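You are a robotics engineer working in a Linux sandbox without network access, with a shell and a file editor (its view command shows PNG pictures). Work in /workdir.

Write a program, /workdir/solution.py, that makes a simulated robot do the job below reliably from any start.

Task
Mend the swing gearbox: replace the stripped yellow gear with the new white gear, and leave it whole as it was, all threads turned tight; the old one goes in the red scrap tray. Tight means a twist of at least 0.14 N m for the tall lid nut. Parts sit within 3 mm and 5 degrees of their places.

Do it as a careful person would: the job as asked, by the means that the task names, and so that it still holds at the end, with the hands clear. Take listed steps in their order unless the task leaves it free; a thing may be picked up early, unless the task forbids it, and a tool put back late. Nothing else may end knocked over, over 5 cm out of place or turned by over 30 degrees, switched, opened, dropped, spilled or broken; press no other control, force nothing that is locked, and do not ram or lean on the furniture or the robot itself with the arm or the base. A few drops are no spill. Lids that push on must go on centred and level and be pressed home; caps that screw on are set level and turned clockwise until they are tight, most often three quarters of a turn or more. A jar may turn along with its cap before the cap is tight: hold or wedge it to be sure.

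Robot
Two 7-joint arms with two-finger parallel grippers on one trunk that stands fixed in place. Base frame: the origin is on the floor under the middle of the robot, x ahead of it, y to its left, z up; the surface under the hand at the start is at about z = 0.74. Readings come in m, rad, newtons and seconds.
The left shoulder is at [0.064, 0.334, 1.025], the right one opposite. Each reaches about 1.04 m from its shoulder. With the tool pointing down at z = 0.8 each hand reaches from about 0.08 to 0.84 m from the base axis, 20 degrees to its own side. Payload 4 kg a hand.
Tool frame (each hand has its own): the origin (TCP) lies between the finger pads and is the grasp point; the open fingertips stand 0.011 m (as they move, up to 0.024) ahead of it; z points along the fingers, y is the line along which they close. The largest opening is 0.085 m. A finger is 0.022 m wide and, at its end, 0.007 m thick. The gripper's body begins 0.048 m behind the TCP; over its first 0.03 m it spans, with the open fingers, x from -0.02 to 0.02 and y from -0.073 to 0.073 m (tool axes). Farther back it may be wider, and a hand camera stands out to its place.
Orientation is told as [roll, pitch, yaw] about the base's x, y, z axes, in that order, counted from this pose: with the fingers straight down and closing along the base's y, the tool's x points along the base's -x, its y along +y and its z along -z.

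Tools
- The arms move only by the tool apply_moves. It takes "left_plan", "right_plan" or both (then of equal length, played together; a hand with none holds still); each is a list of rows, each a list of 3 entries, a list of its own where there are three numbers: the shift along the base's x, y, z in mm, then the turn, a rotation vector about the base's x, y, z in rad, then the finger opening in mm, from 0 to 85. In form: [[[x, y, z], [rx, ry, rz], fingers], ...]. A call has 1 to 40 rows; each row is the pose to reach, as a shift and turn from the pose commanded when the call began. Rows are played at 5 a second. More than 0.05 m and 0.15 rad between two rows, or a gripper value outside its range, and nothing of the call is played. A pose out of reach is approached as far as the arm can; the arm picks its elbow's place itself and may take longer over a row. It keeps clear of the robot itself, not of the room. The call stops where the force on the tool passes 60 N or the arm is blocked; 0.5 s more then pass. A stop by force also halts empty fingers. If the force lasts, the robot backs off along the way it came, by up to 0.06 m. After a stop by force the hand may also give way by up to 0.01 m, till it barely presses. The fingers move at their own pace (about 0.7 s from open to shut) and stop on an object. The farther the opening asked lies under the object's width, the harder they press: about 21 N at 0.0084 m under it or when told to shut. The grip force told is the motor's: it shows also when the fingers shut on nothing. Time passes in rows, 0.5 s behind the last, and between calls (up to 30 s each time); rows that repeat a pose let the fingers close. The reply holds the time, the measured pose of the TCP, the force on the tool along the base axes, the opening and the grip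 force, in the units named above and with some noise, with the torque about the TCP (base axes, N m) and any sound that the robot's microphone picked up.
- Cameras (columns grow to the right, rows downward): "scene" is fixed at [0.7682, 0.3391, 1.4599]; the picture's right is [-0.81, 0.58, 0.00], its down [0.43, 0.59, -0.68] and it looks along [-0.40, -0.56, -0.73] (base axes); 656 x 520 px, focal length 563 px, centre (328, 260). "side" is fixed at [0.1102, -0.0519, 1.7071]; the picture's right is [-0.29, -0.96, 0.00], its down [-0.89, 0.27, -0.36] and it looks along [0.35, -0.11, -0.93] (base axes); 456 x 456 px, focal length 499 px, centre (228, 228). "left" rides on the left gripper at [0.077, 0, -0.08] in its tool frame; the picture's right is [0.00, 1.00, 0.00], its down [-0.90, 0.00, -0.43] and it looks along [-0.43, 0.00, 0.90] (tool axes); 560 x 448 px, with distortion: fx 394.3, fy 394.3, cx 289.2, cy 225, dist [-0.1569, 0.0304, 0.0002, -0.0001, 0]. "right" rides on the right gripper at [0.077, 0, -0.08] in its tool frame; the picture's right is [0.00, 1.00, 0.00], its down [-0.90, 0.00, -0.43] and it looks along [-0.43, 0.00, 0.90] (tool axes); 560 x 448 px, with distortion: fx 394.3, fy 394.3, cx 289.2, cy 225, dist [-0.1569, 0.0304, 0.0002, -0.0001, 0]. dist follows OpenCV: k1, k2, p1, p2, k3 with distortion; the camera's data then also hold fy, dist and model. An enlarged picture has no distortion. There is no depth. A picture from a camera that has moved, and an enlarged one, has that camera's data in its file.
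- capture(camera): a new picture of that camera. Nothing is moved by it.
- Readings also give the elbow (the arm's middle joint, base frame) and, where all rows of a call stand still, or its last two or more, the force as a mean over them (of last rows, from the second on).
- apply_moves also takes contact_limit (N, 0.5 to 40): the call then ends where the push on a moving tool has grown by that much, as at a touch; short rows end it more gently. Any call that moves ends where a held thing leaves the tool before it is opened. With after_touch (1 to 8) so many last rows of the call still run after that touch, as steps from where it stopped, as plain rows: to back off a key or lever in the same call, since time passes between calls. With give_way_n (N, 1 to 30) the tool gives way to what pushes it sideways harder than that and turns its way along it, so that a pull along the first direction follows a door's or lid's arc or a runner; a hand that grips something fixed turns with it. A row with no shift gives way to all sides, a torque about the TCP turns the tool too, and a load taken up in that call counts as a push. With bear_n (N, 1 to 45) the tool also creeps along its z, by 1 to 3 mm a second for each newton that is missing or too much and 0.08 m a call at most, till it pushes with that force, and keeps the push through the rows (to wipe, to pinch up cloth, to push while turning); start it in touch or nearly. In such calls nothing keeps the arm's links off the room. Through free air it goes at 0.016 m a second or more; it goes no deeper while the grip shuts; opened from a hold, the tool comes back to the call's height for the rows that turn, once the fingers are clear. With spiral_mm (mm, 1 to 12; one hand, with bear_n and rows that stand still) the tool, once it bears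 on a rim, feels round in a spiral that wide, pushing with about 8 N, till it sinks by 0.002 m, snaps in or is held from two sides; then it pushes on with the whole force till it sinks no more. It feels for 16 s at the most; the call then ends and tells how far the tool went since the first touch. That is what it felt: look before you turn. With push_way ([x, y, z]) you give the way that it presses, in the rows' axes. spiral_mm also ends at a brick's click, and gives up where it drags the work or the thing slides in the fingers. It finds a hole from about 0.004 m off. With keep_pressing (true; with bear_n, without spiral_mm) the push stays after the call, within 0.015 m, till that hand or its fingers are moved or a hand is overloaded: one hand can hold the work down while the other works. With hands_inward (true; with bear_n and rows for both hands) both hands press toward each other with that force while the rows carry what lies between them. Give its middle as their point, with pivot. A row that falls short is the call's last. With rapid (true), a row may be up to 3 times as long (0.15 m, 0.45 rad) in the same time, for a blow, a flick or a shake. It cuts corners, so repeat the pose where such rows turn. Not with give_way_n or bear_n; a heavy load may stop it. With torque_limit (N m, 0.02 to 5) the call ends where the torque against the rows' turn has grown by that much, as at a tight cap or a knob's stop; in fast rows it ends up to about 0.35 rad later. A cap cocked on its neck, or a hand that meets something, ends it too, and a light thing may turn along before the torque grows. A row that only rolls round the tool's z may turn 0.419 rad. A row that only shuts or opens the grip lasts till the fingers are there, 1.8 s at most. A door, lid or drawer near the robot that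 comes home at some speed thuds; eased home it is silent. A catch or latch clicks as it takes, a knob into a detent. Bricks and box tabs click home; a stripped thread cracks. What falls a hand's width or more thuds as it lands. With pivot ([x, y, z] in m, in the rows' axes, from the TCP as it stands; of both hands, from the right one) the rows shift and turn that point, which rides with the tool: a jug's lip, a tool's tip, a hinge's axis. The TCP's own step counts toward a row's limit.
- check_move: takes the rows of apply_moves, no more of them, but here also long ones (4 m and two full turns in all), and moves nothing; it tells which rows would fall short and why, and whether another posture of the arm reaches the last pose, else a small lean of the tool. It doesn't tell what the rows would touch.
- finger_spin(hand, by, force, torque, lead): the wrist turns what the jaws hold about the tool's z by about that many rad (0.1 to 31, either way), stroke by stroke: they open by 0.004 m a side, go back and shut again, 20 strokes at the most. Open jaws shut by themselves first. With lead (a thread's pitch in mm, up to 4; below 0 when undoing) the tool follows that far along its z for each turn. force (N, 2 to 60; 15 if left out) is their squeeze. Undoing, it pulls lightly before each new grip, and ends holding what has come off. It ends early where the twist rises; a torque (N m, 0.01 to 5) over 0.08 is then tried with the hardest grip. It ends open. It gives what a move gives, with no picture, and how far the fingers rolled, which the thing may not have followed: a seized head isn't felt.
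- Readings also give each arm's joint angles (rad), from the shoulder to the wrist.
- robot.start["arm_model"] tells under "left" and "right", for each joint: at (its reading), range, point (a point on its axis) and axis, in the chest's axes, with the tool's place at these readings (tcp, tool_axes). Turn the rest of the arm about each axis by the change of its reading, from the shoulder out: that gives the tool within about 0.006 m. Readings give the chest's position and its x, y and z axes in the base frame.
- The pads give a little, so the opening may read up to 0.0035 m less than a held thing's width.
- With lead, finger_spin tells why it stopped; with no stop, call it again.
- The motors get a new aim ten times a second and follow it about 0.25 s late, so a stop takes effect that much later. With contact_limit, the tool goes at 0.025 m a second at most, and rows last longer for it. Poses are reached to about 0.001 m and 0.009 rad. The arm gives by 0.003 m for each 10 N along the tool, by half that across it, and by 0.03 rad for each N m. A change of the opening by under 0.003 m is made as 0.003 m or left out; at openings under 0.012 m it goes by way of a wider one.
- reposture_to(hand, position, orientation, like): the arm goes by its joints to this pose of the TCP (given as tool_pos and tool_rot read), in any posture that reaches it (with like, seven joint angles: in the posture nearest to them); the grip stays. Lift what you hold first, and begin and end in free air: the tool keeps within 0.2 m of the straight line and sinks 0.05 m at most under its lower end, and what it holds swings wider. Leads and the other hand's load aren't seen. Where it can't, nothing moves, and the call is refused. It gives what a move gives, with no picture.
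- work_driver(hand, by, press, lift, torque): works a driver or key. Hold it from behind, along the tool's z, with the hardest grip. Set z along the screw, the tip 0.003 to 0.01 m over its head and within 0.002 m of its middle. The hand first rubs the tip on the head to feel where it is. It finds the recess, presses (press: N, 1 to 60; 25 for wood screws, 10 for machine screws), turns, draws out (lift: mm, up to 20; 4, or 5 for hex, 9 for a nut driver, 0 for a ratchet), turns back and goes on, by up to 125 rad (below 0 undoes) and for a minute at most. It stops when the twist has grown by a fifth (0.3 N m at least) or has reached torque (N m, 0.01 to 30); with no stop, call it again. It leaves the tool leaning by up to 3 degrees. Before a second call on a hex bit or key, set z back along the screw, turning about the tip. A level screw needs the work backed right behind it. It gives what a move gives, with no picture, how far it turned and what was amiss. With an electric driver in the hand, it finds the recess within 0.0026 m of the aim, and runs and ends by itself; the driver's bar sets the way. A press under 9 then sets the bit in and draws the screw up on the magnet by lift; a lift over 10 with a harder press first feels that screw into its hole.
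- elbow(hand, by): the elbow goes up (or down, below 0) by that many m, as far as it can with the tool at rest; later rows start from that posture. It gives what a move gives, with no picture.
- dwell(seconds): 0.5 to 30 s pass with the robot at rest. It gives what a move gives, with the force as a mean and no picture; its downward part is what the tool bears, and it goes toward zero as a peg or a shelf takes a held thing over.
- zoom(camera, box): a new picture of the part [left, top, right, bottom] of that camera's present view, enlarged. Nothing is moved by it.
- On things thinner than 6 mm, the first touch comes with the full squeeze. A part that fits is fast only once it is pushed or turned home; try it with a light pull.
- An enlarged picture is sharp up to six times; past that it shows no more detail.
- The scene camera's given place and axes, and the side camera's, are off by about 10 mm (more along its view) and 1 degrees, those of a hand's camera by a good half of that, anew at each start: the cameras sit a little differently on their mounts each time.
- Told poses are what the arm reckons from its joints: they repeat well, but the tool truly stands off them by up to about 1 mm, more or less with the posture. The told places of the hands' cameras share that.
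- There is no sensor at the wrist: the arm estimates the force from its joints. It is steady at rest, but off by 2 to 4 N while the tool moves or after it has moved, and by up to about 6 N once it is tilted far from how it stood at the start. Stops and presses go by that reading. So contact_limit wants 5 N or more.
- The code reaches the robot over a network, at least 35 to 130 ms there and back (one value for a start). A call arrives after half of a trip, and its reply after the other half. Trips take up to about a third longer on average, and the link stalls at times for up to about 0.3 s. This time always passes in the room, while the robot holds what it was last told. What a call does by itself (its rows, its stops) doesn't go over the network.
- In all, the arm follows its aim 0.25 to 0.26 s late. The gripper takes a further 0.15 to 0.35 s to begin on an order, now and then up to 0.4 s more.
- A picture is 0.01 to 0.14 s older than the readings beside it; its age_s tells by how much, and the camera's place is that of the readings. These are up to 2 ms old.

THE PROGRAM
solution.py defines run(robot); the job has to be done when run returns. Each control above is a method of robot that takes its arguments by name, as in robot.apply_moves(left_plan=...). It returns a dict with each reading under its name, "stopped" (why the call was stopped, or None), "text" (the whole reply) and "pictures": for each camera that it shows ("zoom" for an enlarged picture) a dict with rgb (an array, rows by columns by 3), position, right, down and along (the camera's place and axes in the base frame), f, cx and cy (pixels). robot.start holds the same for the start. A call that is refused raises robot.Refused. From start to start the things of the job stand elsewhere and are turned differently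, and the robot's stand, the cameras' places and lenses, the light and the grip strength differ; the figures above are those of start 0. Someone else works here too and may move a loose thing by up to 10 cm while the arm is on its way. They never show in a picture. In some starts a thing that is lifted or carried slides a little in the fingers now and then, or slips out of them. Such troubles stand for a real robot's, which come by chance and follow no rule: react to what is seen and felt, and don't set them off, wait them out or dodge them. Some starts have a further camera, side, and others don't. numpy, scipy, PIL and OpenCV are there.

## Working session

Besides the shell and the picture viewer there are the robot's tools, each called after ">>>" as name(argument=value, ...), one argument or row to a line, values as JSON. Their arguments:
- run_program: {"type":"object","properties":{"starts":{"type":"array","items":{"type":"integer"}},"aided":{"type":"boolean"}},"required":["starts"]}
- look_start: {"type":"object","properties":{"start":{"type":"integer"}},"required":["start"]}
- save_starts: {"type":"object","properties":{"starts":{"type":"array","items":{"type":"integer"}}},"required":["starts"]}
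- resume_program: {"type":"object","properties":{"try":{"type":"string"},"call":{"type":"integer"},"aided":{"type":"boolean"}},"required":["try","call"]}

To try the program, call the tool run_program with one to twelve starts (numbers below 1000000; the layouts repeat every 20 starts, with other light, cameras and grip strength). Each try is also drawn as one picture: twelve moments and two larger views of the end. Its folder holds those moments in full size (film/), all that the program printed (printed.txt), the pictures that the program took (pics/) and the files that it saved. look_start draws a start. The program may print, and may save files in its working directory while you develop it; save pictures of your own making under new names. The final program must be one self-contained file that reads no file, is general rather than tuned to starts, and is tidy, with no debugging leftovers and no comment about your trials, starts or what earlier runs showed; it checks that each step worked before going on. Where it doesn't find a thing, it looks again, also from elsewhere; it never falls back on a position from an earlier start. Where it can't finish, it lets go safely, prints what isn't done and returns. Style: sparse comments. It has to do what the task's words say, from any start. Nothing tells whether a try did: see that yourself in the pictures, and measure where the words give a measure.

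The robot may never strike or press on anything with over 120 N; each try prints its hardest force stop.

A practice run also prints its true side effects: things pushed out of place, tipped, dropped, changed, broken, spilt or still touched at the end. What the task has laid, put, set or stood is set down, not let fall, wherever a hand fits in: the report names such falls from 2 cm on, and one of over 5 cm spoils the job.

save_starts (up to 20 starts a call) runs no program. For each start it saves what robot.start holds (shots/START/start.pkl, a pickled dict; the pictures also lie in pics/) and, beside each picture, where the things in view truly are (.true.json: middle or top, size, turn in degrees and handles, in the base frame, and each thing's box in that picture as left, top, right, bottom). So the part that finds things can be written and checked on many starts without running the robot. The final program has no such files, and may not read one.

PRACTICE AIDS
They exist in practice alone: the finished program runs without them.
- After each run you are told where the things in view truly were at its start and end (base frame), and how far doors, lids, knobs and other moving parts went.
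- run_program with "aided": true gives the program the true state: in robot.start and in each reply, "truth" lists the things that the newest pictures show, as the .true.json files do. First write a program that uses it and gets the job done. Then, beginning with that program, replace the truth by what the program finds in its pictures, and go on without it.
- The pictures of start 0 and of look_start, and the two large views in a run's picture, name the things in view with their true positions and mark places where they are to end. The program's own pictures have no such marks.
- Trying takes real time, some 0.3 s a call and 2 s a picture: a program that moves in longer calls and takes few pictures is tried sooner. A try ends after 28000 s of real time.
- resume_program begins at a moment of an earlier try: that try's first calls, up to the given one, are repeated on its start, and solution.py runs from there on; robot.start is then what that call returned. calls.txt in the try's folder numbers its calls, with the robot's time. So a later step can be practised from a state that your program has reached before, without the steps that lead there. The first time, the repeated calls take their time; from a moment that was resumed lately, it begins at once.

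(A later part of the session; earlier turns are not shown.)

View /tmp/m.png

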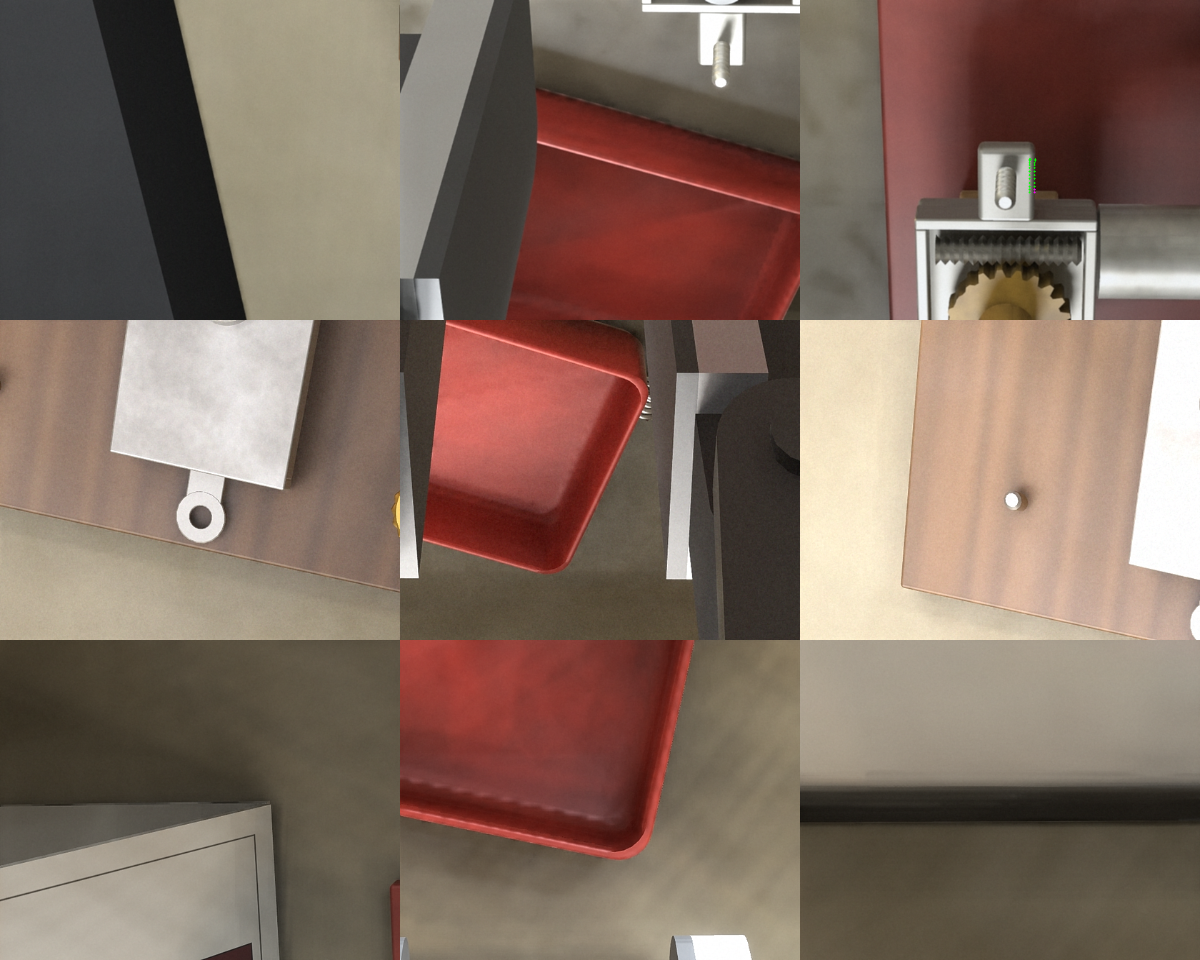

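```bash
cd /workdir; wc -l src/*; cat src/c_find.py
```

```text
  358 src/a_core.py
  179 src/b_models.py
  173 src/c_find.py
  213 src/d_hand.py
  627 src/e_job.py
   83 src/z_dev.py
 1633 total

# ---------------------------------------------------------------- finding things

def ground(view, z=TABLE):
    """Where the middle of the picture meets the level z."""
    return view.onto(view.eye + view.camera[:3, 2], z)


def spots(views, tint, radius, z, others=()):
    """Places at the level z where a patch of about this radius stands out all round in a tint, strongest first."""
    found, cell = [], radius / 5
    around = np.rint([8 * level(k * PI / 8)[:2] for k in range(16)]).astype(int)
    for view in views:
        image, grid, seen = view.plan(ground(view, z), int(0.75 * (view.eye[2] - z) / cell), cell)
        free = view.clear(grid.reshape(-1, 3), others).reshape(seen.shape)
        shade = np.where(free, tint(image), np.median(tint(image)[seen]))
        smooth = cv2.GaussianBlur(shade, (0, 0), 0.8)
        surround = np.percentile([np.roll(smooth, shift, (0, 1)) for shift in around], 80, axis=0)
        patches = (cv2.GaussianBlur(shade, (0, 0), 2.2) - surround).astype(np.float32) * free
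        peaks = (patches == cv2.dilate(patches, np.ones((11, 11)))) & (patches > 5)
        found += zip(patches[peaks], grid[peaks])
    places = []
    for _, place in sorted(found, key=lambda spot: -spot[0]):
        if all(np.linalg.norm(place - known) > 2 * radius for known in places):
            places.append(place)
    return places


def share_seen(shape, T, view):
    return view.clear(mapped(T, shape.points)).mean()


def find_gearbox(views):
    matches = []
    for view in views:
        for place in spots([view], blue, 10, TABLE + 124)[:2]:
            poses = [pose(place - UP * 124) @ spun(k * PI / 36) for k in range(72)]
            T = scan(WHOLE_GEARBOX, poses, [view], 12, 2)[0]
            T, score = fit(WHOLE_GEARBOX, T, [view], [8, 8, 12, 0.02, 0.02, 0.05], (4, 2.5, 1.5))
            matches.append(Match(T, score * share_seen(WHOLE_GEARBOX, T, view)))
    return best(matches)


def find_oblong(shape, views, shades, others):
    """Find a flat oblong thing on the table whose redness lies between the two `shades`."""
    matches = []
    for view in views:
        poses = [pose(ground(view)) @ spun(k * PI / 36) for k in range(36)]
        for T in scan(shape, poses, [view], 260, 4, lambda image: directions(red(image)))[:6]:
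            middle = mapped(T, [(x, y, 6) for x in (-35, 0, 35) for y in (-25, 0, 25)])
            shade = np.median(red(view.read(view.project(middle)[None])))
            if shades[0] < shade < shades[1] and view.clear(middle, others).mean() > 0.6:
                T, score = fit(shape, T, [view], [6, 6, 1, 0.003, 0.003, 0.06], (5, 3, 1.5), others)
                matches.append(Match(T, score * share_seen(shape, T, view)))
    return best(matches)


def calibrate(views, rough):
    """Find the error of the camera's mount, and the gearbox's pose, from views all round the gearbox."""
    sightings = []
    for view in views:
        view.fix = np.eye(4)
        ahead = mapped(rough, UP * 90) - view.eye
        poses = [pose(ahead * push / np.linalg.norm(ahead)) @ rough @ spun(turn)
                 for push in (-16, -8, 0, 8, 16) for turn in (-0.04, 0, 0.04)]
        T, score = best(fit(WHOLE_GEARBOX, T, [view], [8, 8, 12, 0.02, 0.02, 0.05], (4, 2.5, 1.5, 0.8))
                        for T in scan(WHOLE_GEARBOX, poses, [view], 36, 1.5)[:2])
        if score > 0.5:
            sightings.append((view, T))
    if len(sightings) < 4:
        return NO_MATCH
    marks = WHOLE_GEARBOX.points[::25]

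    def misfit(x):
        fix, T = pose(x[:3], x[3:6]), rough @ pose(x[6:9], x[9:])
        errors = [view.pixels(mapped(inverse(view.told @ fix) @ T, marks)) - view.project(mapped(seen, marks))
                  for view, seen in sightings]
        return np.r_[np.ravel(errors), x / [6, 6, 10, 0.015, 0.015, 0.015, 20, 20, 2, 0.003, 0.003, 0.1]]

    x = least_squares(misfit, np.zeros(12), loss='soft_l1', x_scale=[1, 1, 1, 0.01, 0.01, 0.01] * 2).x
    for view in views:
        view.fix = pose(x[:3], x[3:6])
    return fit(WHOLE_GEARBOX, rough @ pose([x[6], x[7], 0], UP * x[11]), views, [3, 3, 1, 0.003, 0.003, 0.02],
               (2, 1.2, 0.8, 0.5), mount_slack=[3, 3, 3, 0.01, 0.01, 0.01])


def levels(point, view, others):
    """The heights of the faces on which a part seen at this point may rest."""
    tops = set()
    for shape, T in others:
        for prism in shape.floors:
            local = mapped(inverse(T), view.onto(point, T[2, 3] + prism.z1 + 8))[:2]
            if (local > prism.corners.min(0) - 12).all() and (local < prism.corners.max(0) + 12).all():
                tops.add(round(T[2, 3] + prism.z1))
    return tops


def credit(part, T, views, others):
    """How well the views bear out a pose of a loose part: by its edges, its colour, and how much of it would show."""
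    core = mapped(T, np.outer(np.linspace(part.hollow + 4, part.height - 4, 7), UP))
    if any(other.distance(mapped(inverse(P), core)) < -3.4 for other, P in others):
        return 0.0
    shape, edges, colour, shown = part.outline(T), [], [], []
    inner = mapped(T, part.centre + (shape.points[::3] - part.centre) * [0.7, 0.7, 0.85])
    for view in views:
        rgb, clear = view.read(view.project(inner)[None])[0], view.clear(inner, others)
        colour.append(np.average(part.coloured(rgb), weights=clear + 1e-6))
        edges.append(fit(shape, T, [view], [0.3] * 3 + [1e-3] * 3, (0.7, 0.45), others).score)
        shown.append(clear.mean() + 1e-6)
    return np.average(edges, weights=shown) * min(1, np.average(colour, weights=shown) + 0.15) * np.mean(shown) ** 0.25


def refit(part, start, views, others, slant):
    """Refine a loose part's pose, letting it lean by about `slant`. It is unlikely to lean with nothing near."""
    slack, reaches = [part.size / 8] * 3 + [slant, slant, part.spin_slack], np.geomspace(0.14 * part.size, 0.7, 3)
    T, _ = fit(part.outline(start), start, views, slack, reaches, others, pose(part.centre))
    odds, middle = 0.9 if slant > 0.01 else 1.0, mapped(T, [part.centre])
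    if all(shape is ROOM or shape.distance(mapped(inverse(P), middle)) > 1.5 * part.size for shape, P in others):
        odds *= np.clip(1 - 3 * min(abs(lean(T) - rest) - 0.12 * (0 < rest < 3) for rest, _ in part.rests), 0.5, 1)
    return Match(T, odds * credit(part, T, views, others))


def tilted(part, middle, tilt):
    """The poses of a part with this middle and tilt."""
    count = max(1, round(30 * np.sin(tilt)))
    spins = part.spins(0.072 if count == 1 else min(PI / 12, (part.period or 0) / 2))
    return [pose(middle) @ spun(yaw) @ pose(turn=(tilt, 0, 0)) @ spun(spin - yaw) @ pose(-part.centre)
            for yaw in np.arange(count) * 2 * PI / count for spin in spins]


def find_lying(part, point, views, others):
    """Find a loose part that lies on a level face near a point of the first view."""
    matches = []
    for z, (tilt, height) in product(levels(point, views[0], others), part.rests):
        slanted, poses = 0 < tilt < 3, tilted(part, views[0].onto(point, z + height), tilt)
        for start in scan(part.outline(poses[0]), poses, views[:1], part.size + 8, part.size / 25, part.trace)[:2]:
            for slant in [0.12] + [1e-3] * (not slanted):
                match = refit(part, start, views, others, slant)
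                if slanted or mapped(match.pose, part.corners)[:, 2].min() > z - 4:
                    matches.append(match)
    return best(matches)


def find_propped(part, point, views, others):
    """Find a loose part that leans or hangs in any way, from several views."""
    matches, rises = [], np.arange(-12, 13, 2)
    for z, tilt in product(levels(point, views[0], others), np.arange(0.2, max(part.rests)[0], 0.21)):
        poses = tilted(part, views[0].onto(point, z + part.size + 2), tilt)
        start = scan(part.outline(poses[0]), poses, views, part.size + 12, part.size / 25, part.trace, rises)[0]
        matches.append(refit(part, start, views, others, 0.12))
    return best(matches)


def find_part(part, point, views, others):
    lying = find_lying(part, point, views, others)
    if lying.score > (0.5 if len(views) > 1 else 0.3):
        return lying
    T, score = find_propped(part, point, views, others)
    return best([lying, Match(T, 0.92 * score)])


def follow(shape, T, views, others, reach):
    """Measure anew a thing that stands on the table and may have been shifted by up to `reach`."""
    slack = [2, 2, 0.05, 1e-4, 1e-4, 0.02]
    still = fit(shape, T, views, [0.4, 0.4, 0.05, 1e-4, 1e-4, 0.003], (1.2, 0.8, 0.5), others)
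    match = fit(shape, T, views, slack, (2, 1.2, 0.8, 0.5), others)
    match = match if match.score > 1.15 * still.score else still
    if match.score > 0.5:
        return match
    poses = scan(shape, [T @ spun(turn) for turn in np.arange(-6, 7) * 0.03], views[:1], reach, 1.5)
    moved = best(fit(shape, T, views, slack, (2, 1.2, 0.8, 0.5), others) for T in poses[:2])
    return moved if moved.score > 1.25 * match.score else match
```

```bash
cd /workdir; cat src/a_core.py src/b_models.py
```

```text
"""Replace the stripped gear of the swing gearbox, with the right arm and its hand camera.

Things are found by fitting edge models to pictures. The knob, nuts, lid and spring wait on the parts board
while the gears are swapped. Lengths are in mm, poses are 4 x 4 matrices in the base frame.
"""
import heapq
from collections import namedtuple
from functools import lru_cache
from itertools import islice, product

import cv2
import numpy as np
from scipy.optimize import least_squares
from scipy.spatial.transform import Rotation

PI = np.pi
UP = np.array([0.0, 0.0, 1.0])


class Trouble(Exception):
    """A step did not work and could not be put right."""


# ---------------------------------------------------------------- poses

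def pose(place=(0, 0, 0), turn=(0, 0, 0)):
    T = np.eye(4)
    T[:3, :3] = Rotation.from_rotvec(turn).as_matrix()
    T[:3, 3] = place
    return T


def spun(angle):
    return pose(turn=UP * angle)


def raised(T, height):
    return pose(UP * height) @ T


def placed(T, place):
    return pose(np.asarray(place) - T[:3, 3]) @ T


def inverse(T):
    return np.linalg.inv(T)


def mapped(T, points):
    return np.asarray(points, float) @ T[:3, :3].T + T[:3, 3]


def rotvec(T):
    return Rotation.from_matrix(T[:3, :3]).as_rotvec()


def heading(T):
    return np.arctan2(T[1, 0] - T[0, 1], T[0, 0] + T[1, 1])


def lean(T):
    return np.arccos(np.clip(T[2, 2], -1, 1))


def gap(A, B):
    return np.linalg.norm(A[:3, 3] - B[:3, 3])


def swing(A, B):
    return np.linalg.norm(rotvec(inverse(A) @ B))


def wrap(angle, period=2 * PI):
    return (angle + period / 2) % period - period / 2


def level(angle):
    return np.array([np.cos(angle), np.sin(angle), 0.0])


def unit(vector):
    return vector / np.linalg.norm(vector)


# ---------------------------------------------------------------- shapes

# Styles: 'sharp' shows all edges, 'round' rims and silhouettes, 'line' a flat outline, 'mask' only hides.
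Prism = namedtuple('Prism', 'corners z0 z1 style')


def disc(radius, z0, z1, x=0.0, y=0.0, style='round', sides=32):
    angles = np.arange(sides) * 2 * PI / sides
    return Prism(np.c_[np.cos(angles), np.sin(angles)] * radius + [x, y], z0, z1, style)


def ring(radius, z, x=0.0, y=0.0):
    return disc(radius, z, z, x, y, 'line')


def block(x0, x1, y0, y1, z0, z1, style='sharp'):
    return Prism(np.array([[x0, y0], [x1, y0], [x1, y1], [x0, y1]], float), z0, z1, style)


def shifted(prisms, x, y, z):
    return [Prism(p.corners + [x, y], p.z0 + z, p.z1 + z, p.style) for p in prisms]


class Shape:
    """A union of convex prisms along z, sampled along its edges. Things can lie on its first `floors` prisms."""

    def __init__(self, prisms, step=1.0, floors=0):
        self.prisms, self.floors, self.hulls, rows = prisms, prisms[:floors], [], []
        self.corners = np.array([(*corner, z) for p in prisms for corner in p.corners for z in (p.z0, p.z1)])

        def sample(a, b, faces=np.zeros(6)):
            length = np.linalg.norm(b - a)
            count = max(1, int(length / step + 0.37))
            rows.extend(np.r_[a + (b - a) * (i + 0.5) / count, (b - a) / length, faces] for i in range(count))

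        for corners, z0, z1, style in prisms:
            sides = np.roll(corners, -1, axis=0) - corners
            normals = np.c_[sides[:, 1], -sides[:, 0], np.zeros(len(sides))] / np.hypot(*sides.T)[:, None]
            if style != 'line':
                self.hulls.append((np.vstack([normals, UP, -UP]), np.r_[(normals[:, :2] * corners).sum(1), z1, -z0]))
            for i, corner in enumerate(corners if style != 'mask' else []):
                for z in {z0, z1}:
                    sample(np.r_[corner, z], np.r_[corner + sides[i], z])
                if style != 'line':
                    sample(np.r_[corner, z0], np.r_[corner, z1], np.r_[normals[i - 1], normals[i]] * (style == 'round'))
        self.points, self.tangents, self.before, self.after = np.split(np.reshape(rows, (-1, 12)), 4, axis=1)

    def hides(self, points, eye):
        hidden = np.zeros(len(points), bool)
        for normals, offsets in self.hulls:
            outside = points @ normals.T - offsets + 0.15
            rate = (eye - points) @ normals.T + 1e-9
            crossing = -outside / rate
            entry, leave = np.where(rate < 0, crossing, 0).max(1), np.where(rate > 0, crossing, 1).min(1)
            hidden |= entry.clip(0) < leave.clip(None, 1)
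        return hidden

    def distance(self, points):
        return min((points @ normals.T - offsets).max(1).min(initial=np.inf) for normals, offsets in self.hulls)

    def seen_from(self, eye):
        sight = eye - self.points
        index = np.flatnonzero((sight * self.before).sum(1) * (sight * self.after).sum(1) <= 0)
        return index[~self.hides(self.points[index], eye)]


def tip_reach(opening):
    """How far the fingertips stand ahead of the TCP."""
    return np.interp(opening, [0, 20, 40, 62, 85], [24.3, 23.5, 21.5, 17.5, 11.0])


def paired(boxes, style):
    return [block(-x, x, *sorted((side * y0, side * y1)), z0, z1, style)
            for x, y0, y1, z0, z1 in boxes for side in (-1, 1)]


def finger_mask(opening):
    half, tip = opening / 2, -tip_reach(opening)
    return Shape(paired([(12, half - 0.3, half + 9, tip - 1, tip + 42), (15, half + 5, half + 16, tip + 6, tip + 42),
                         (21, half - 4, half + 45, tip + 36, 70)], 'mask'))


@lru_cache(None)
def gripper(opening):
    """The room that the gripper takes on its way in along its axis, and as it closes."""
    half, tip = opening / 2, -tip_reach(opening - 10)
    fingers = paired([(11, half, half + 7.5, tip, 50), (14, half + 5, half + 15, tip + 16, 50),
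                      (20, half, min(half + 42, 73), tip + 38, 78)], 'sharp')
    body = [disc(42, 72, 330, sides=8), block(-100, -30, -17, 17, 72, 115), block(-80, -30, -48, 48, 118, 160),
            block(30, 58, -24, 24, 80, 130)]
    return Shape(fingers + body, 5)


@lru_cache(None)
def jaws(opening):
    """The fingers and all that lies between them."""
    half = opening / 2 + 7.5
    return Shape([block(-11, 11, -half, half, -tip_reach(opening - 10), 30)], 5)


# ---------------------------------------------------------------- pictures

def told_camera(picture):
    u, _, vt = np.linalg.svd(np.array([picture['right'], picture['down'], picture['along']]).T)
    T = pose(np.array(picture['position']) * 1000)
    T[:3, :3] = u @ vt
    return T


class View:
    """A picture of the hand camera. `fix` is the error of the camera's mount, `screens` what hides the scene."""

    def __init__(self, picture, fix, screens=()):
        self.rgb = np.asarray(picture['rgb'], np.float32)
        self.smooth = cv2.GaussianBlur(self.rgb, (0, 0), 0.8)
        self.focal, self.centre = picture['f'], np.array([picture['cx'], picture['cy']])
        self.lens = np.array(picture.get('dist', np.zeros(5)), float)
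        self.told, self.fix, self.screens = told_camera(picture), fix, list(screens)

    @property
    def camera(self):
        return self.told @ self.fix

    @property
    def eye(self):
        return self.camera[:3, 3]

    def pixels(self, local):
        x, y = (local[..., :2] / local[..., 2:].clip(1)).clip(-1.5, 1.5).T
        k1, k2, p1, p2, k3 = self.lens
        r2 = x * x + y * y
        gain = 1 + r2 * (k1 + r2 * (k2 + r2 * k3))
        return self.centre + self.focal * np.array([x * gain + 2 * p1 * x * y + p2 * (r2 + 2 * x * x),
                                                    y * gain + p1 * (r2 + 2 * y * y) + 2 * p2 * x * y]).T

    def project(self, points):
        return self.pixels(mapped(inverse(self.camera), points))

    def inside(self, uv):
        return ((uv > 4) & (uv < np.array(self.rgb.shape[1::-1]) - 5)).all(-1)

    def clear(self, points, others=()):
        free = self.inside(self.project(points))
        for shape, T in self.screens + list(others):
            index, back = np.flatnonzero(free), inverse(T)
            free[index] = ~shape.hides(mapped(back, points[index]), mapped(back, self.eye))
        return free

    def scale(self, point):
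        return self.focal / np.linalg.norm(point - self.eye)

    def onto(self, points, z):
        """Where the lines of sight through these points meet the level z."""
        return self.eye + (points - self.eye) * (z - self.eye[2]) / (points[..., 2:] - self.eye[2])

    def read(self, uv, image=None):
        uv = uv.astype(np.float32)
        return cv2.remap(self.smooth if image is None else image, uv[..., 0], uv[..., 1], cv2.INTER_CUBIC,
                         borderMode=cv2.BORDER_REPLICATE)

    def plan(self, centre, cells, cell):
        """The picture redrawn on a level grid round `centre`, the grid, and where it is in view."""
        steps = np.arange(-cells, cells + 1) * cell
        grid = centre + np.dstack([*np.meshgrid(steps, steps), np.zeros((len(steps),) * 2)])
        uv = self.project(grid)
        image = cv2.GaussianBlur(self.rgb, (0, 0), max(0.6, 0.5 * cell * self.scale(centre)))
        return self.read(uv, image), grid, self.inside(uv)

    def edges(self, shape, T, others=()):
        """Visible edge points in the shape's frame, with their pixels and normals in the picture."""
        index = shape.seen_from(mapped(inverse(T), self.eye))
        index = index[self.clear(mapped(T, shape.points[index]), others)]
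        points = shape.points[index]
        uv = self.project(mapped(T, points))
        along = self.project(mapped(T, points + 0.1 * shape.tangents[index])) - uv
        return points, uv, along[:, ::-1] * [1, -1] / (np.hypot(*along.T)[:, None] + 1e-9)

    def nearest_edges(self, uv, normals, reach):
        """Offsets along the normals to the likeliest edges, and their contrast."""
        steps = np.arange(-reach - 1, reach + 1.01, 0.5)
        lines = uv[:, None] + steps[:, None] * normals[:, None]
        along = normals[:, None, ::-1] * [1.2, -1.2]
        profile = (self.read(lines - along) + self.read(lines) + self.read(lines + along)) / 3
        slope = np.linalg.norm(profile[:, 2:] - profile[:, :-2], axis=2)
        low, mid, high, steps = slope[:, :-2], slope[:, 1:-1], slope[:, 2:], steps[2:-2]
        peaks = (mid >= low) & (mid > high)
        best = np.arange(len(uv)), np.argmax(peaks * np.sqrt(mid) * np.exp(-1.4 * (steps / reach) ** 2), axis=1)
        curve = np.minimum(low[best] - 2 * mid[best] + high[best], -1e-6)
        return steps[best[1]] + 0.25 * np.clip((low[best] - high[best]) / curve, -1, 1), mid[best] * peaks[best]


def directions(image, floor=3.0):
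    """Edge direction at doubled angle, near unit length wherever there is a distinct edge."""
    gx, gy = (np.atleast_3d(cv2.Sobel(image, cv2.CV_32F, *order, scale=1 / 8)) for order in ((1, 0), (0, 1)))
    xx, yy, xy = (gx * gx).sum(2), (gy * gy).sum(2), (gx * gy).sum(2)
    return np.dstack([xx - yy, 2 * xy]) / (xx + yy + floor ** 2 + 3 * np.median(xx + yy))[..., None]


def doubled(normals):
    angle = 2 * np.arctan2(normals[:, 1], normals[:, 0])
    return np.c_[np.cos(angle), np.sin(angle)].astype(np.float32)


def scan(shape, poses, views, reach, cell, trace=directions, rises=(0,)):
    """Slide each pose by up to `reach`, at any of the `rises`, to where its edges match best; best poses first."""
    centre = np.mean([mapped(T, shape.points.mean(0)) for T in poses], axis=0)
    slide, plans, found = int(reach / cell), [], []
    for view in views:
        outlines = []
        for T in poses:
            index = shape.seen_from(mapped(inverse(T), view.eye))
            points = view.onto(mapped(T, shape.points[index]), centre[2])
            along = view.onto(mapped(T, shape.points[index] + 0.1 * shape.tangents[index]), centre[2]) - points
            outlines.append((np.rint((points - centre)[:, :2] / cell).astype(int), -doubled(along)))
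        half = max(np.abs(cells).max() for cells, _ in outlines)
        drifts = np.rint((view.onto(centre + np.outer(rises, UP), centre[2]) - centre)[:, :2] / cell).astype(int)
        image, _, seen = view.plan(centre, half + slide + np.abs(drifts).max(), cell)
        field = cv2.GaussianBlur(trace(image) * seen[..., None], (0, 0), 0.8)
        plans.append((field, outlines, half, drifts + np.abs(drifts).max()))
    for i, T in enumerate(poses):
        scores = np.zeros((len(rises), 2 * slide + 1, 2 * slide + 1), np.float32)
        for field, outlines, half, corners in plans:
            cells, weights = outlines[i]
            template = np.zeros((2 * half + 1, 2 * half + 1, 2), np.float32)
            np.add.at(template, tuple(cells.T[::-1] + half), weights / len(cells))
            match = cv2.matchTemplate(field, template, cv2.TM_CCORR)
            scores += [match[y:y + 2 * slide + 1, x:x + 2 * slide + 1] for x, y in corners]
        layer, row, column = np.unravel_index(scores.argmax(), scores.shape)
        found.append((scores.max(), pose([(column - slide) * cell, (row - slide) * cell, rises[layer]]) @ T))
    return [T for _, T in sorted(found, key=lambda hit: -hit[0])]


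Match = namedtuple('Match', 'pose score')
NO_MATCH = Match(None, 0.0)


def fit(shape, start, views, slack, reaches=(2, 1.2, 0.8, 0.5, 0.4), others=(), axes=np.eye(4), mount_slack=None):
    """Refine a pose on the edges in the views; the score is the share of edges that were found.

    `slack` tells how far the pose may stray along and about `axes` (in the shape's frame). With
    `mount_slack` the views' common mount error is refined too.
    """
    spread = np.r_[slack, () if mount_slack is None else mount_slack]
    x, first_fix, tiny = np.zeros(len(spread)), views[0].fix, 1e-4
    nudges = [pose(step[:3], step[3:]) for step in np.eye(6) * tiny]
    T, back = start, inverse(axes)
    for reach in np.repeat(reaches, 2):
        system, pull, found, total = np.diag(spread ** -2.0), -x / spread ** 2, 0.0, 0
        for view in views:
            points, uv, normals = view.edges(shape, T, others)
            if len(points) < 8:
                continue
            scale = view.scale(mapped(T, points.mean(0)))
            span = max(2.0, reach * scale)
            offsets, contrast = view.nearest_edges(uv, normals, span)
            distinct = np.clip((contrast - 3) / 6, 0, 1)
            weights = distinct / (1 + (offsets / (0.35 * span)) ** 2) ** 2
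            chain = inverse(view.camera) @ T
            chains = [chain @ axes @ N @ back for N in nudges] + [inverse(N) @ chain for N in nudges[:len(x) - 6]]
            J = np.array([((view.pixels(mapped(C, points)) - uv) * normals).sum(1) for C in chains]) / tiny
            weighted = J * weights * 40 / len(points) / (0.15 * span) ** 2
            system += weighted @ J.T
            pull += weighted @ offsets
            found += (distinct * (np.abs(offsets) < 0.4 * span)).sum()
            total += len(points)
        x += np.linalg.solve(system, pull)
        T = start @ axes @ pose(x[:3], x[3:6]) @ back
        for view in views if len(x) > 6 else ():
            view.fix = first_fix @ pose(x[6:9], x[9:])
    return Match(T, found / max(total, 0.1 * len(shape.points), 1))


def best(matches):
    return max(matches, key=lambda match: match.score, default=NO_MATCH)

# ---------------------------------------------------------------- the things of the job
# A part's origin is the middle of its underside, the gearbox's is the foot of its shaft's axis.

TABLE = 740.0
TOOTH = 2 * PI / 22
PITCH, THREAD = 0.8, 3.5
LEAD = PITCH / (2 * PI)
STUDS = (42.0, -56.0)
SHAFT_TOP, STUD_TOP, BOARD_TOP, PEG_TOP = 110.8, 73.5, 12.0, 20.0
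PEG_PLACES = ((62, 42), (62, -42), (-62, 34), (-62, -34), (62, 0))

FLANK = np.array([[14.88, -1.5], [17.15, -0.65], [17.15, 0.65], [14.88, 1.5]])
TEETH = np.vstack([FLANK @ spun(k * TOOTH)[:2, :2].T for k in range(22)])
GEAR = Shape([disc(15, 0, 8, style='mask'), disc(7.5, 8, 20), ring(3.19, 20), Prism(TEETH, 8, 8, 'line')],
             1.5, floors=1)
KNOB = Shape([disc(5.5, 0, 13.5), disc(9.75, 13.5, 24.8), ring(3.1, 0)])
NUT = Shape([disc(5.47, 0.6, 28.5), disc(10, 28.5, 39, style='mask'), disc(9, 39, 40.3, style='mask'), ring(9.2, 40.5)])
SPRING = Shape([disc(6.12, 3.3, 13.3), ring(4.22, 13.5)])
LID = Shape([block(-22.9, 22.9, -44, 29.8, 0, 30), disc(9, 30, 36.9), ring(3.65, 36.9),
             block(-20.3, 20.3, -41.3, 27.3, 0, 0, 'line')]
            + [prism for y in STUDS for prism in (disc(7.1, 0, 3, 0, y, sides=16), ring(3, 3, 0, y))], 2, floors=1)
GEAR_ON_EDGE = Shape([*GEAR.prisms, Prism(TEETH, 0, 0, 'line'), ring(3.19, 0)], 1.5)
FALLEN_GEAR = Shape([*GEAR.prisms[:3], ring(3.19, 0), Prism(TEETH, 0, 0, 'line')], 1.5)
FALLEN_NUT = Shape([disc(5.47, 0.6, 28.5), disc(9.7, 28.5, 39.7), ring(2.5, 0.6)])
FALLEN_SPRING = Shape([disc(5.3, 0, 13.5, style='mask')]
                      + [ring(5.4, 6.75 + 2.75 * coil + side) for coil in range(-2, 3) for side in (-0.65, 0.65)][1:-1])

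BASE, HOUSING = block(-36, 133.9, -71.9, 78, 0, 7.9), block(-23, 23, -44, 30, 44, 49, 'mask')
MOTOR = [block(*sides, 'mask') for sides in (
    (-15, 15, -31, 17, 8, 44), (72, 101, -15, 53, 8, 36), (22, 51, 7, 31, 45, 71), (124, 138, 15, 23, 53, 63),
    (50, 124, -8, 46, 30, 86), (56, 118, -19, 57, 42, 74), (56, 118, -13, 51, 28, 88), (56, 118, -1, 39, 20, 98))]
RIM = [block(*sides, 48, 58.3, 'mask')
       for sides in ((-23, -20.4, -44, 30), (20.4, 23, -44, 30), (-23, 23, -44, -41.4), (-23, 23, 27.4, 30))]
EARS = [block(-6, 6, 30, 48.4, 50, 58), block(-6, 6, -63, -44, 50, 58)]
GEARBOX = Shape([BASE, HOUSING, *MOTOR, *RIM, *EARS, disc(3.05, 58, SHAFT_TOP),
                 block(-23, 23, -44, 30, 58.4, 58.4, 'line'), block(-20.3, 20.3, -41.3, 27.3, 58.4, 58.4, 'line'),
                 disc(7, 52, 70, 0, -27.3, 'mask'), block(-20, 20, 14, 27, 48, 58, 'mask')]
                + [disc(2.47, 58, STUD_TOP, 0, y, sides=16) for y in STUDS], 2, floors=2)
WHOLE_GEARBOX = Shape([BASE, *MOTOR, block(-23, 23, -44, 30, 44, 58, 'mask'), block(-7, 7, -63, 49, 50, 61, 'mask')]
                      + shifted(LID.prisms[:2], 0, 0, 58) + shifted(KNOB.prisms, 0, 0, 99)
                      + [prism for y in STUDS for prism in shifted(NUT.prisms, 0, y, 62)], 2.5)
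PEGS = Shape([disc(2.0 if x > 0 else 2.26, BOARD_TOP, PEG_TOP, x, y, sides=16) for x, y in PEG_PLACES])
BOARD = Shape([block(-94.9, 94.9, -64.9, 64.9, 1.1, BOARD_TOP)] + PEGS.prisms, 4, floors=1)
TRAY_WALLS = [block(*sides, 0, 28, 'mask')
              for sides in ((-65, -62, -50, 50), (62, 65, -50, 50), (-65, 65, -50, -47), (-65, 65, 47, 50))]
TRAY = Shape([block(-65, 65, -50, 50, 0, 4, 'mask'), block(-65, 65, -50, 50, 28, 28, 'line'),
              block(-62, 62, -47, 47, 28, 28, 'line'), *TRAY_WALLS], 3, floors=1)

# Round the gearbox: the table, and room that the hand keeps out of (wall, window sill, leaflet, the far left).
ROOM = Shape([block(*sides, 'mask') for sides in (
    (-205, 900, -330, 900, -100, 0), (-900, 900, -900, -340, 0, 900), (-900, 105, -900, -295, 260, 310),
    (200, 900, -900, 900, 0, 60), (230, 900, -900, 900, 0, 130), (265, 900, -900, 900, 0, 300),
    (-900, 900, 400, 900, 0, 60))], floors=1)
WALLS = Shape(ROOM.prisms[1:])


def blue(rgb):
    return rgb[..., 2] - rgb[..., 0]


def white(rgb):
    return 2 * rgb.min(-1) - rgb.max(-1)


def yellow(rgb):
    return rgb[..., 1] - rgb[..., 2]


def red(rgb):
    return 255 * (rgb[..., 0] - rgb[..., 1]) / (rgb[..., 0] + 10)


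def steel(rgb):
    """Grey with glints, in light and in shadow alike."""
    light = np.log(rgb[..., 2].clip(0) + 12)
    glint = np.abs(light - cv2.GaussianBlur(light, (0, 0), 1))
    return 220 * glint + 300 * np.minimum(0.55, rgb[..., 2] / (rgb[..., 0] + rgb[..., 1] + 20))


class Thing:
    def __init__(self, name, shape):
        self.name, self.shape = name, shape
        self.support, self.local = None, None

    @property
    def pose(self):
        return self.support.pose @ self.local if self.support else self.local

    def is_at(self, T):
        self.local = inverse(self.support.pose) @ T if self.support else T

    def lay(self, support, T):
        self.support = support
        self.is_at(T)


# Where a part can be gripped: across this point, this wide, along any of these directions.
Pinch = namedtuple('Pinch', 'point width ways')
ALL_ROUND = [level(k * PI / 12) for k in range(24)]
ACROSS, ALONG, ENDWISE = ALL_ROUND[::12], ALL_ROUND[6::12], [UP, -UP]

# Where a part goes: on what, how, over a post of which height, and with which heading of the hand.
Place = namedtuple('Place', 'support local post yaw')


class Part(Thing):
    """A part that gets handled.

    It is carried by its first pinch, with the TCP at `hold`. `rests` are the tilts, with the heights of its
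    middle, at which it may come to lie, `steady` is the tilt from which it settles back, and `period` the
    turn after which it looks the same (None if it is round). `tint` sets it off from afar, `paint` from near.
    """

    def __init__(self, name, shapes, tint, pinches, size, hold, play, rests, steady, period=None, hollow=0, paint=None):
        super().__init__(name, shapes[0])
        self.shapes, self.size, self.period, self.hollow = shapes, size, period, hollow
        self.tint, self.paint = tint, paint or tint
        self.hold, self.pinches, self.width = np.array(hold, float), pinches, pinches[0].width
        self.opening = self.width + play
        self.corners = np.vstack([shape.corners for shape in shapes])
        self.height = self.corners[:, 2].max()
        self.centre = np.r_[self.hold[:2], self.height / 2]
        self.rests, self.steady = [(0.0, self.height / 2), *rests], steady
        self.spin_slack = 0.05 if period else 1e-4
        self.seat = self.parking = self.place = None
        self.misses = []

    def outline(self, T):
        return self.shapes[min(int(lean(T)), len(self.shapes) - 1)]

    def coloured(self, rgb):
        return self.paint(rgb) > 0.11 * rgb.sum(-1)

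    def trace(self, image):
        """The directions of the edges in a picture, weakened away from the part's colour."""
        near = cv2.dilate(self.coloured(image).astype(np.float32), np.ones((5, 5)))
        return directions(image) * (0.2 + 0.8 * near[..., None])

    def missed(self, T):
        """How often the part was believed to be at this pose and not got."""
        return sum(gap(T, miss) < 8 for miss in self.misses)

    def spins(self, step):
        return np.arange(0, self.period - 0.01, step) if self.period else [0.0]

    @property
    def middle(self):
        return mapped(self.pose, self.centre)


def knob():
    pinches = [Pinch((0, 0, 16.5), 19.7, ALL_ROUND), Pinch((0, 0, 12.4), 24.8, ENDWISE)]
    return Part('knob', [KNOB], blue, pinches, size=16, hold=(0, 0, 35), play=14,
                rests=[(PI / 2, 9.7), (PI, 12.4)], steady=0.16)


def nut():
    pinches = [Pinch((0, 0, 34), 19.8, ALL_ROUND), Pinch((0, 0, 20), 11, ALL_ROUND), Pinch((0, 0, 20), 40, ENDWISE)]
    return Part('lid nut', [NUT, FALLEN_NUT], yellow, pinches, size=16, hold=(0, 0, 54), play=11,
                rests=[(1.42, 8.3), (PI, 20)], steady=0.1)


def lid():
    pinches = [Pinch((0, -7, 17), 45.9, ACROSS), Pinch((0, -7, 18), 73.8, ALONG)]
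    return Part('lid', [LID], white, pinches, size=40, hold=(0, -7, 34), play=12,
                rests=[(PI, 18.4), (PI / 2, 23), (0.75, 35)], steady=0.3, period=2 * PI, hollow=27)


def spring():
    pinches = [Pinch((0, 0, 6.7), 14, ALL_ROUND), Pinch((0, 0, 6.7), 13.5, ENDWISE)]
    return Part('spring', [SPRING, FALLEN_SPRING], steel, pinches, size=9, hold=(0, 0, 25), play=11,
                rests=[(PI / 2, 7)], steady=0.6, paint=white)


def gear(name, tint):
    pinches = [Pinch((0, 0, 14), 14.8, ALL_ROUND), Pinch((0, 0, 4), 31.5, ALL_ROUND), Pinch((0, 0, 10), 20, ENDWISE)]
    return Part(name, [GEAR, GEAR_ON_EDGE, FALLEN_GEAR], tint, pinches, size=16, hold=(0, 0, 33), play=5,
                rests=[(0.62, 17), (2.2, 11), (PI, 10)], steady=0.5, period=TOOTH)
```

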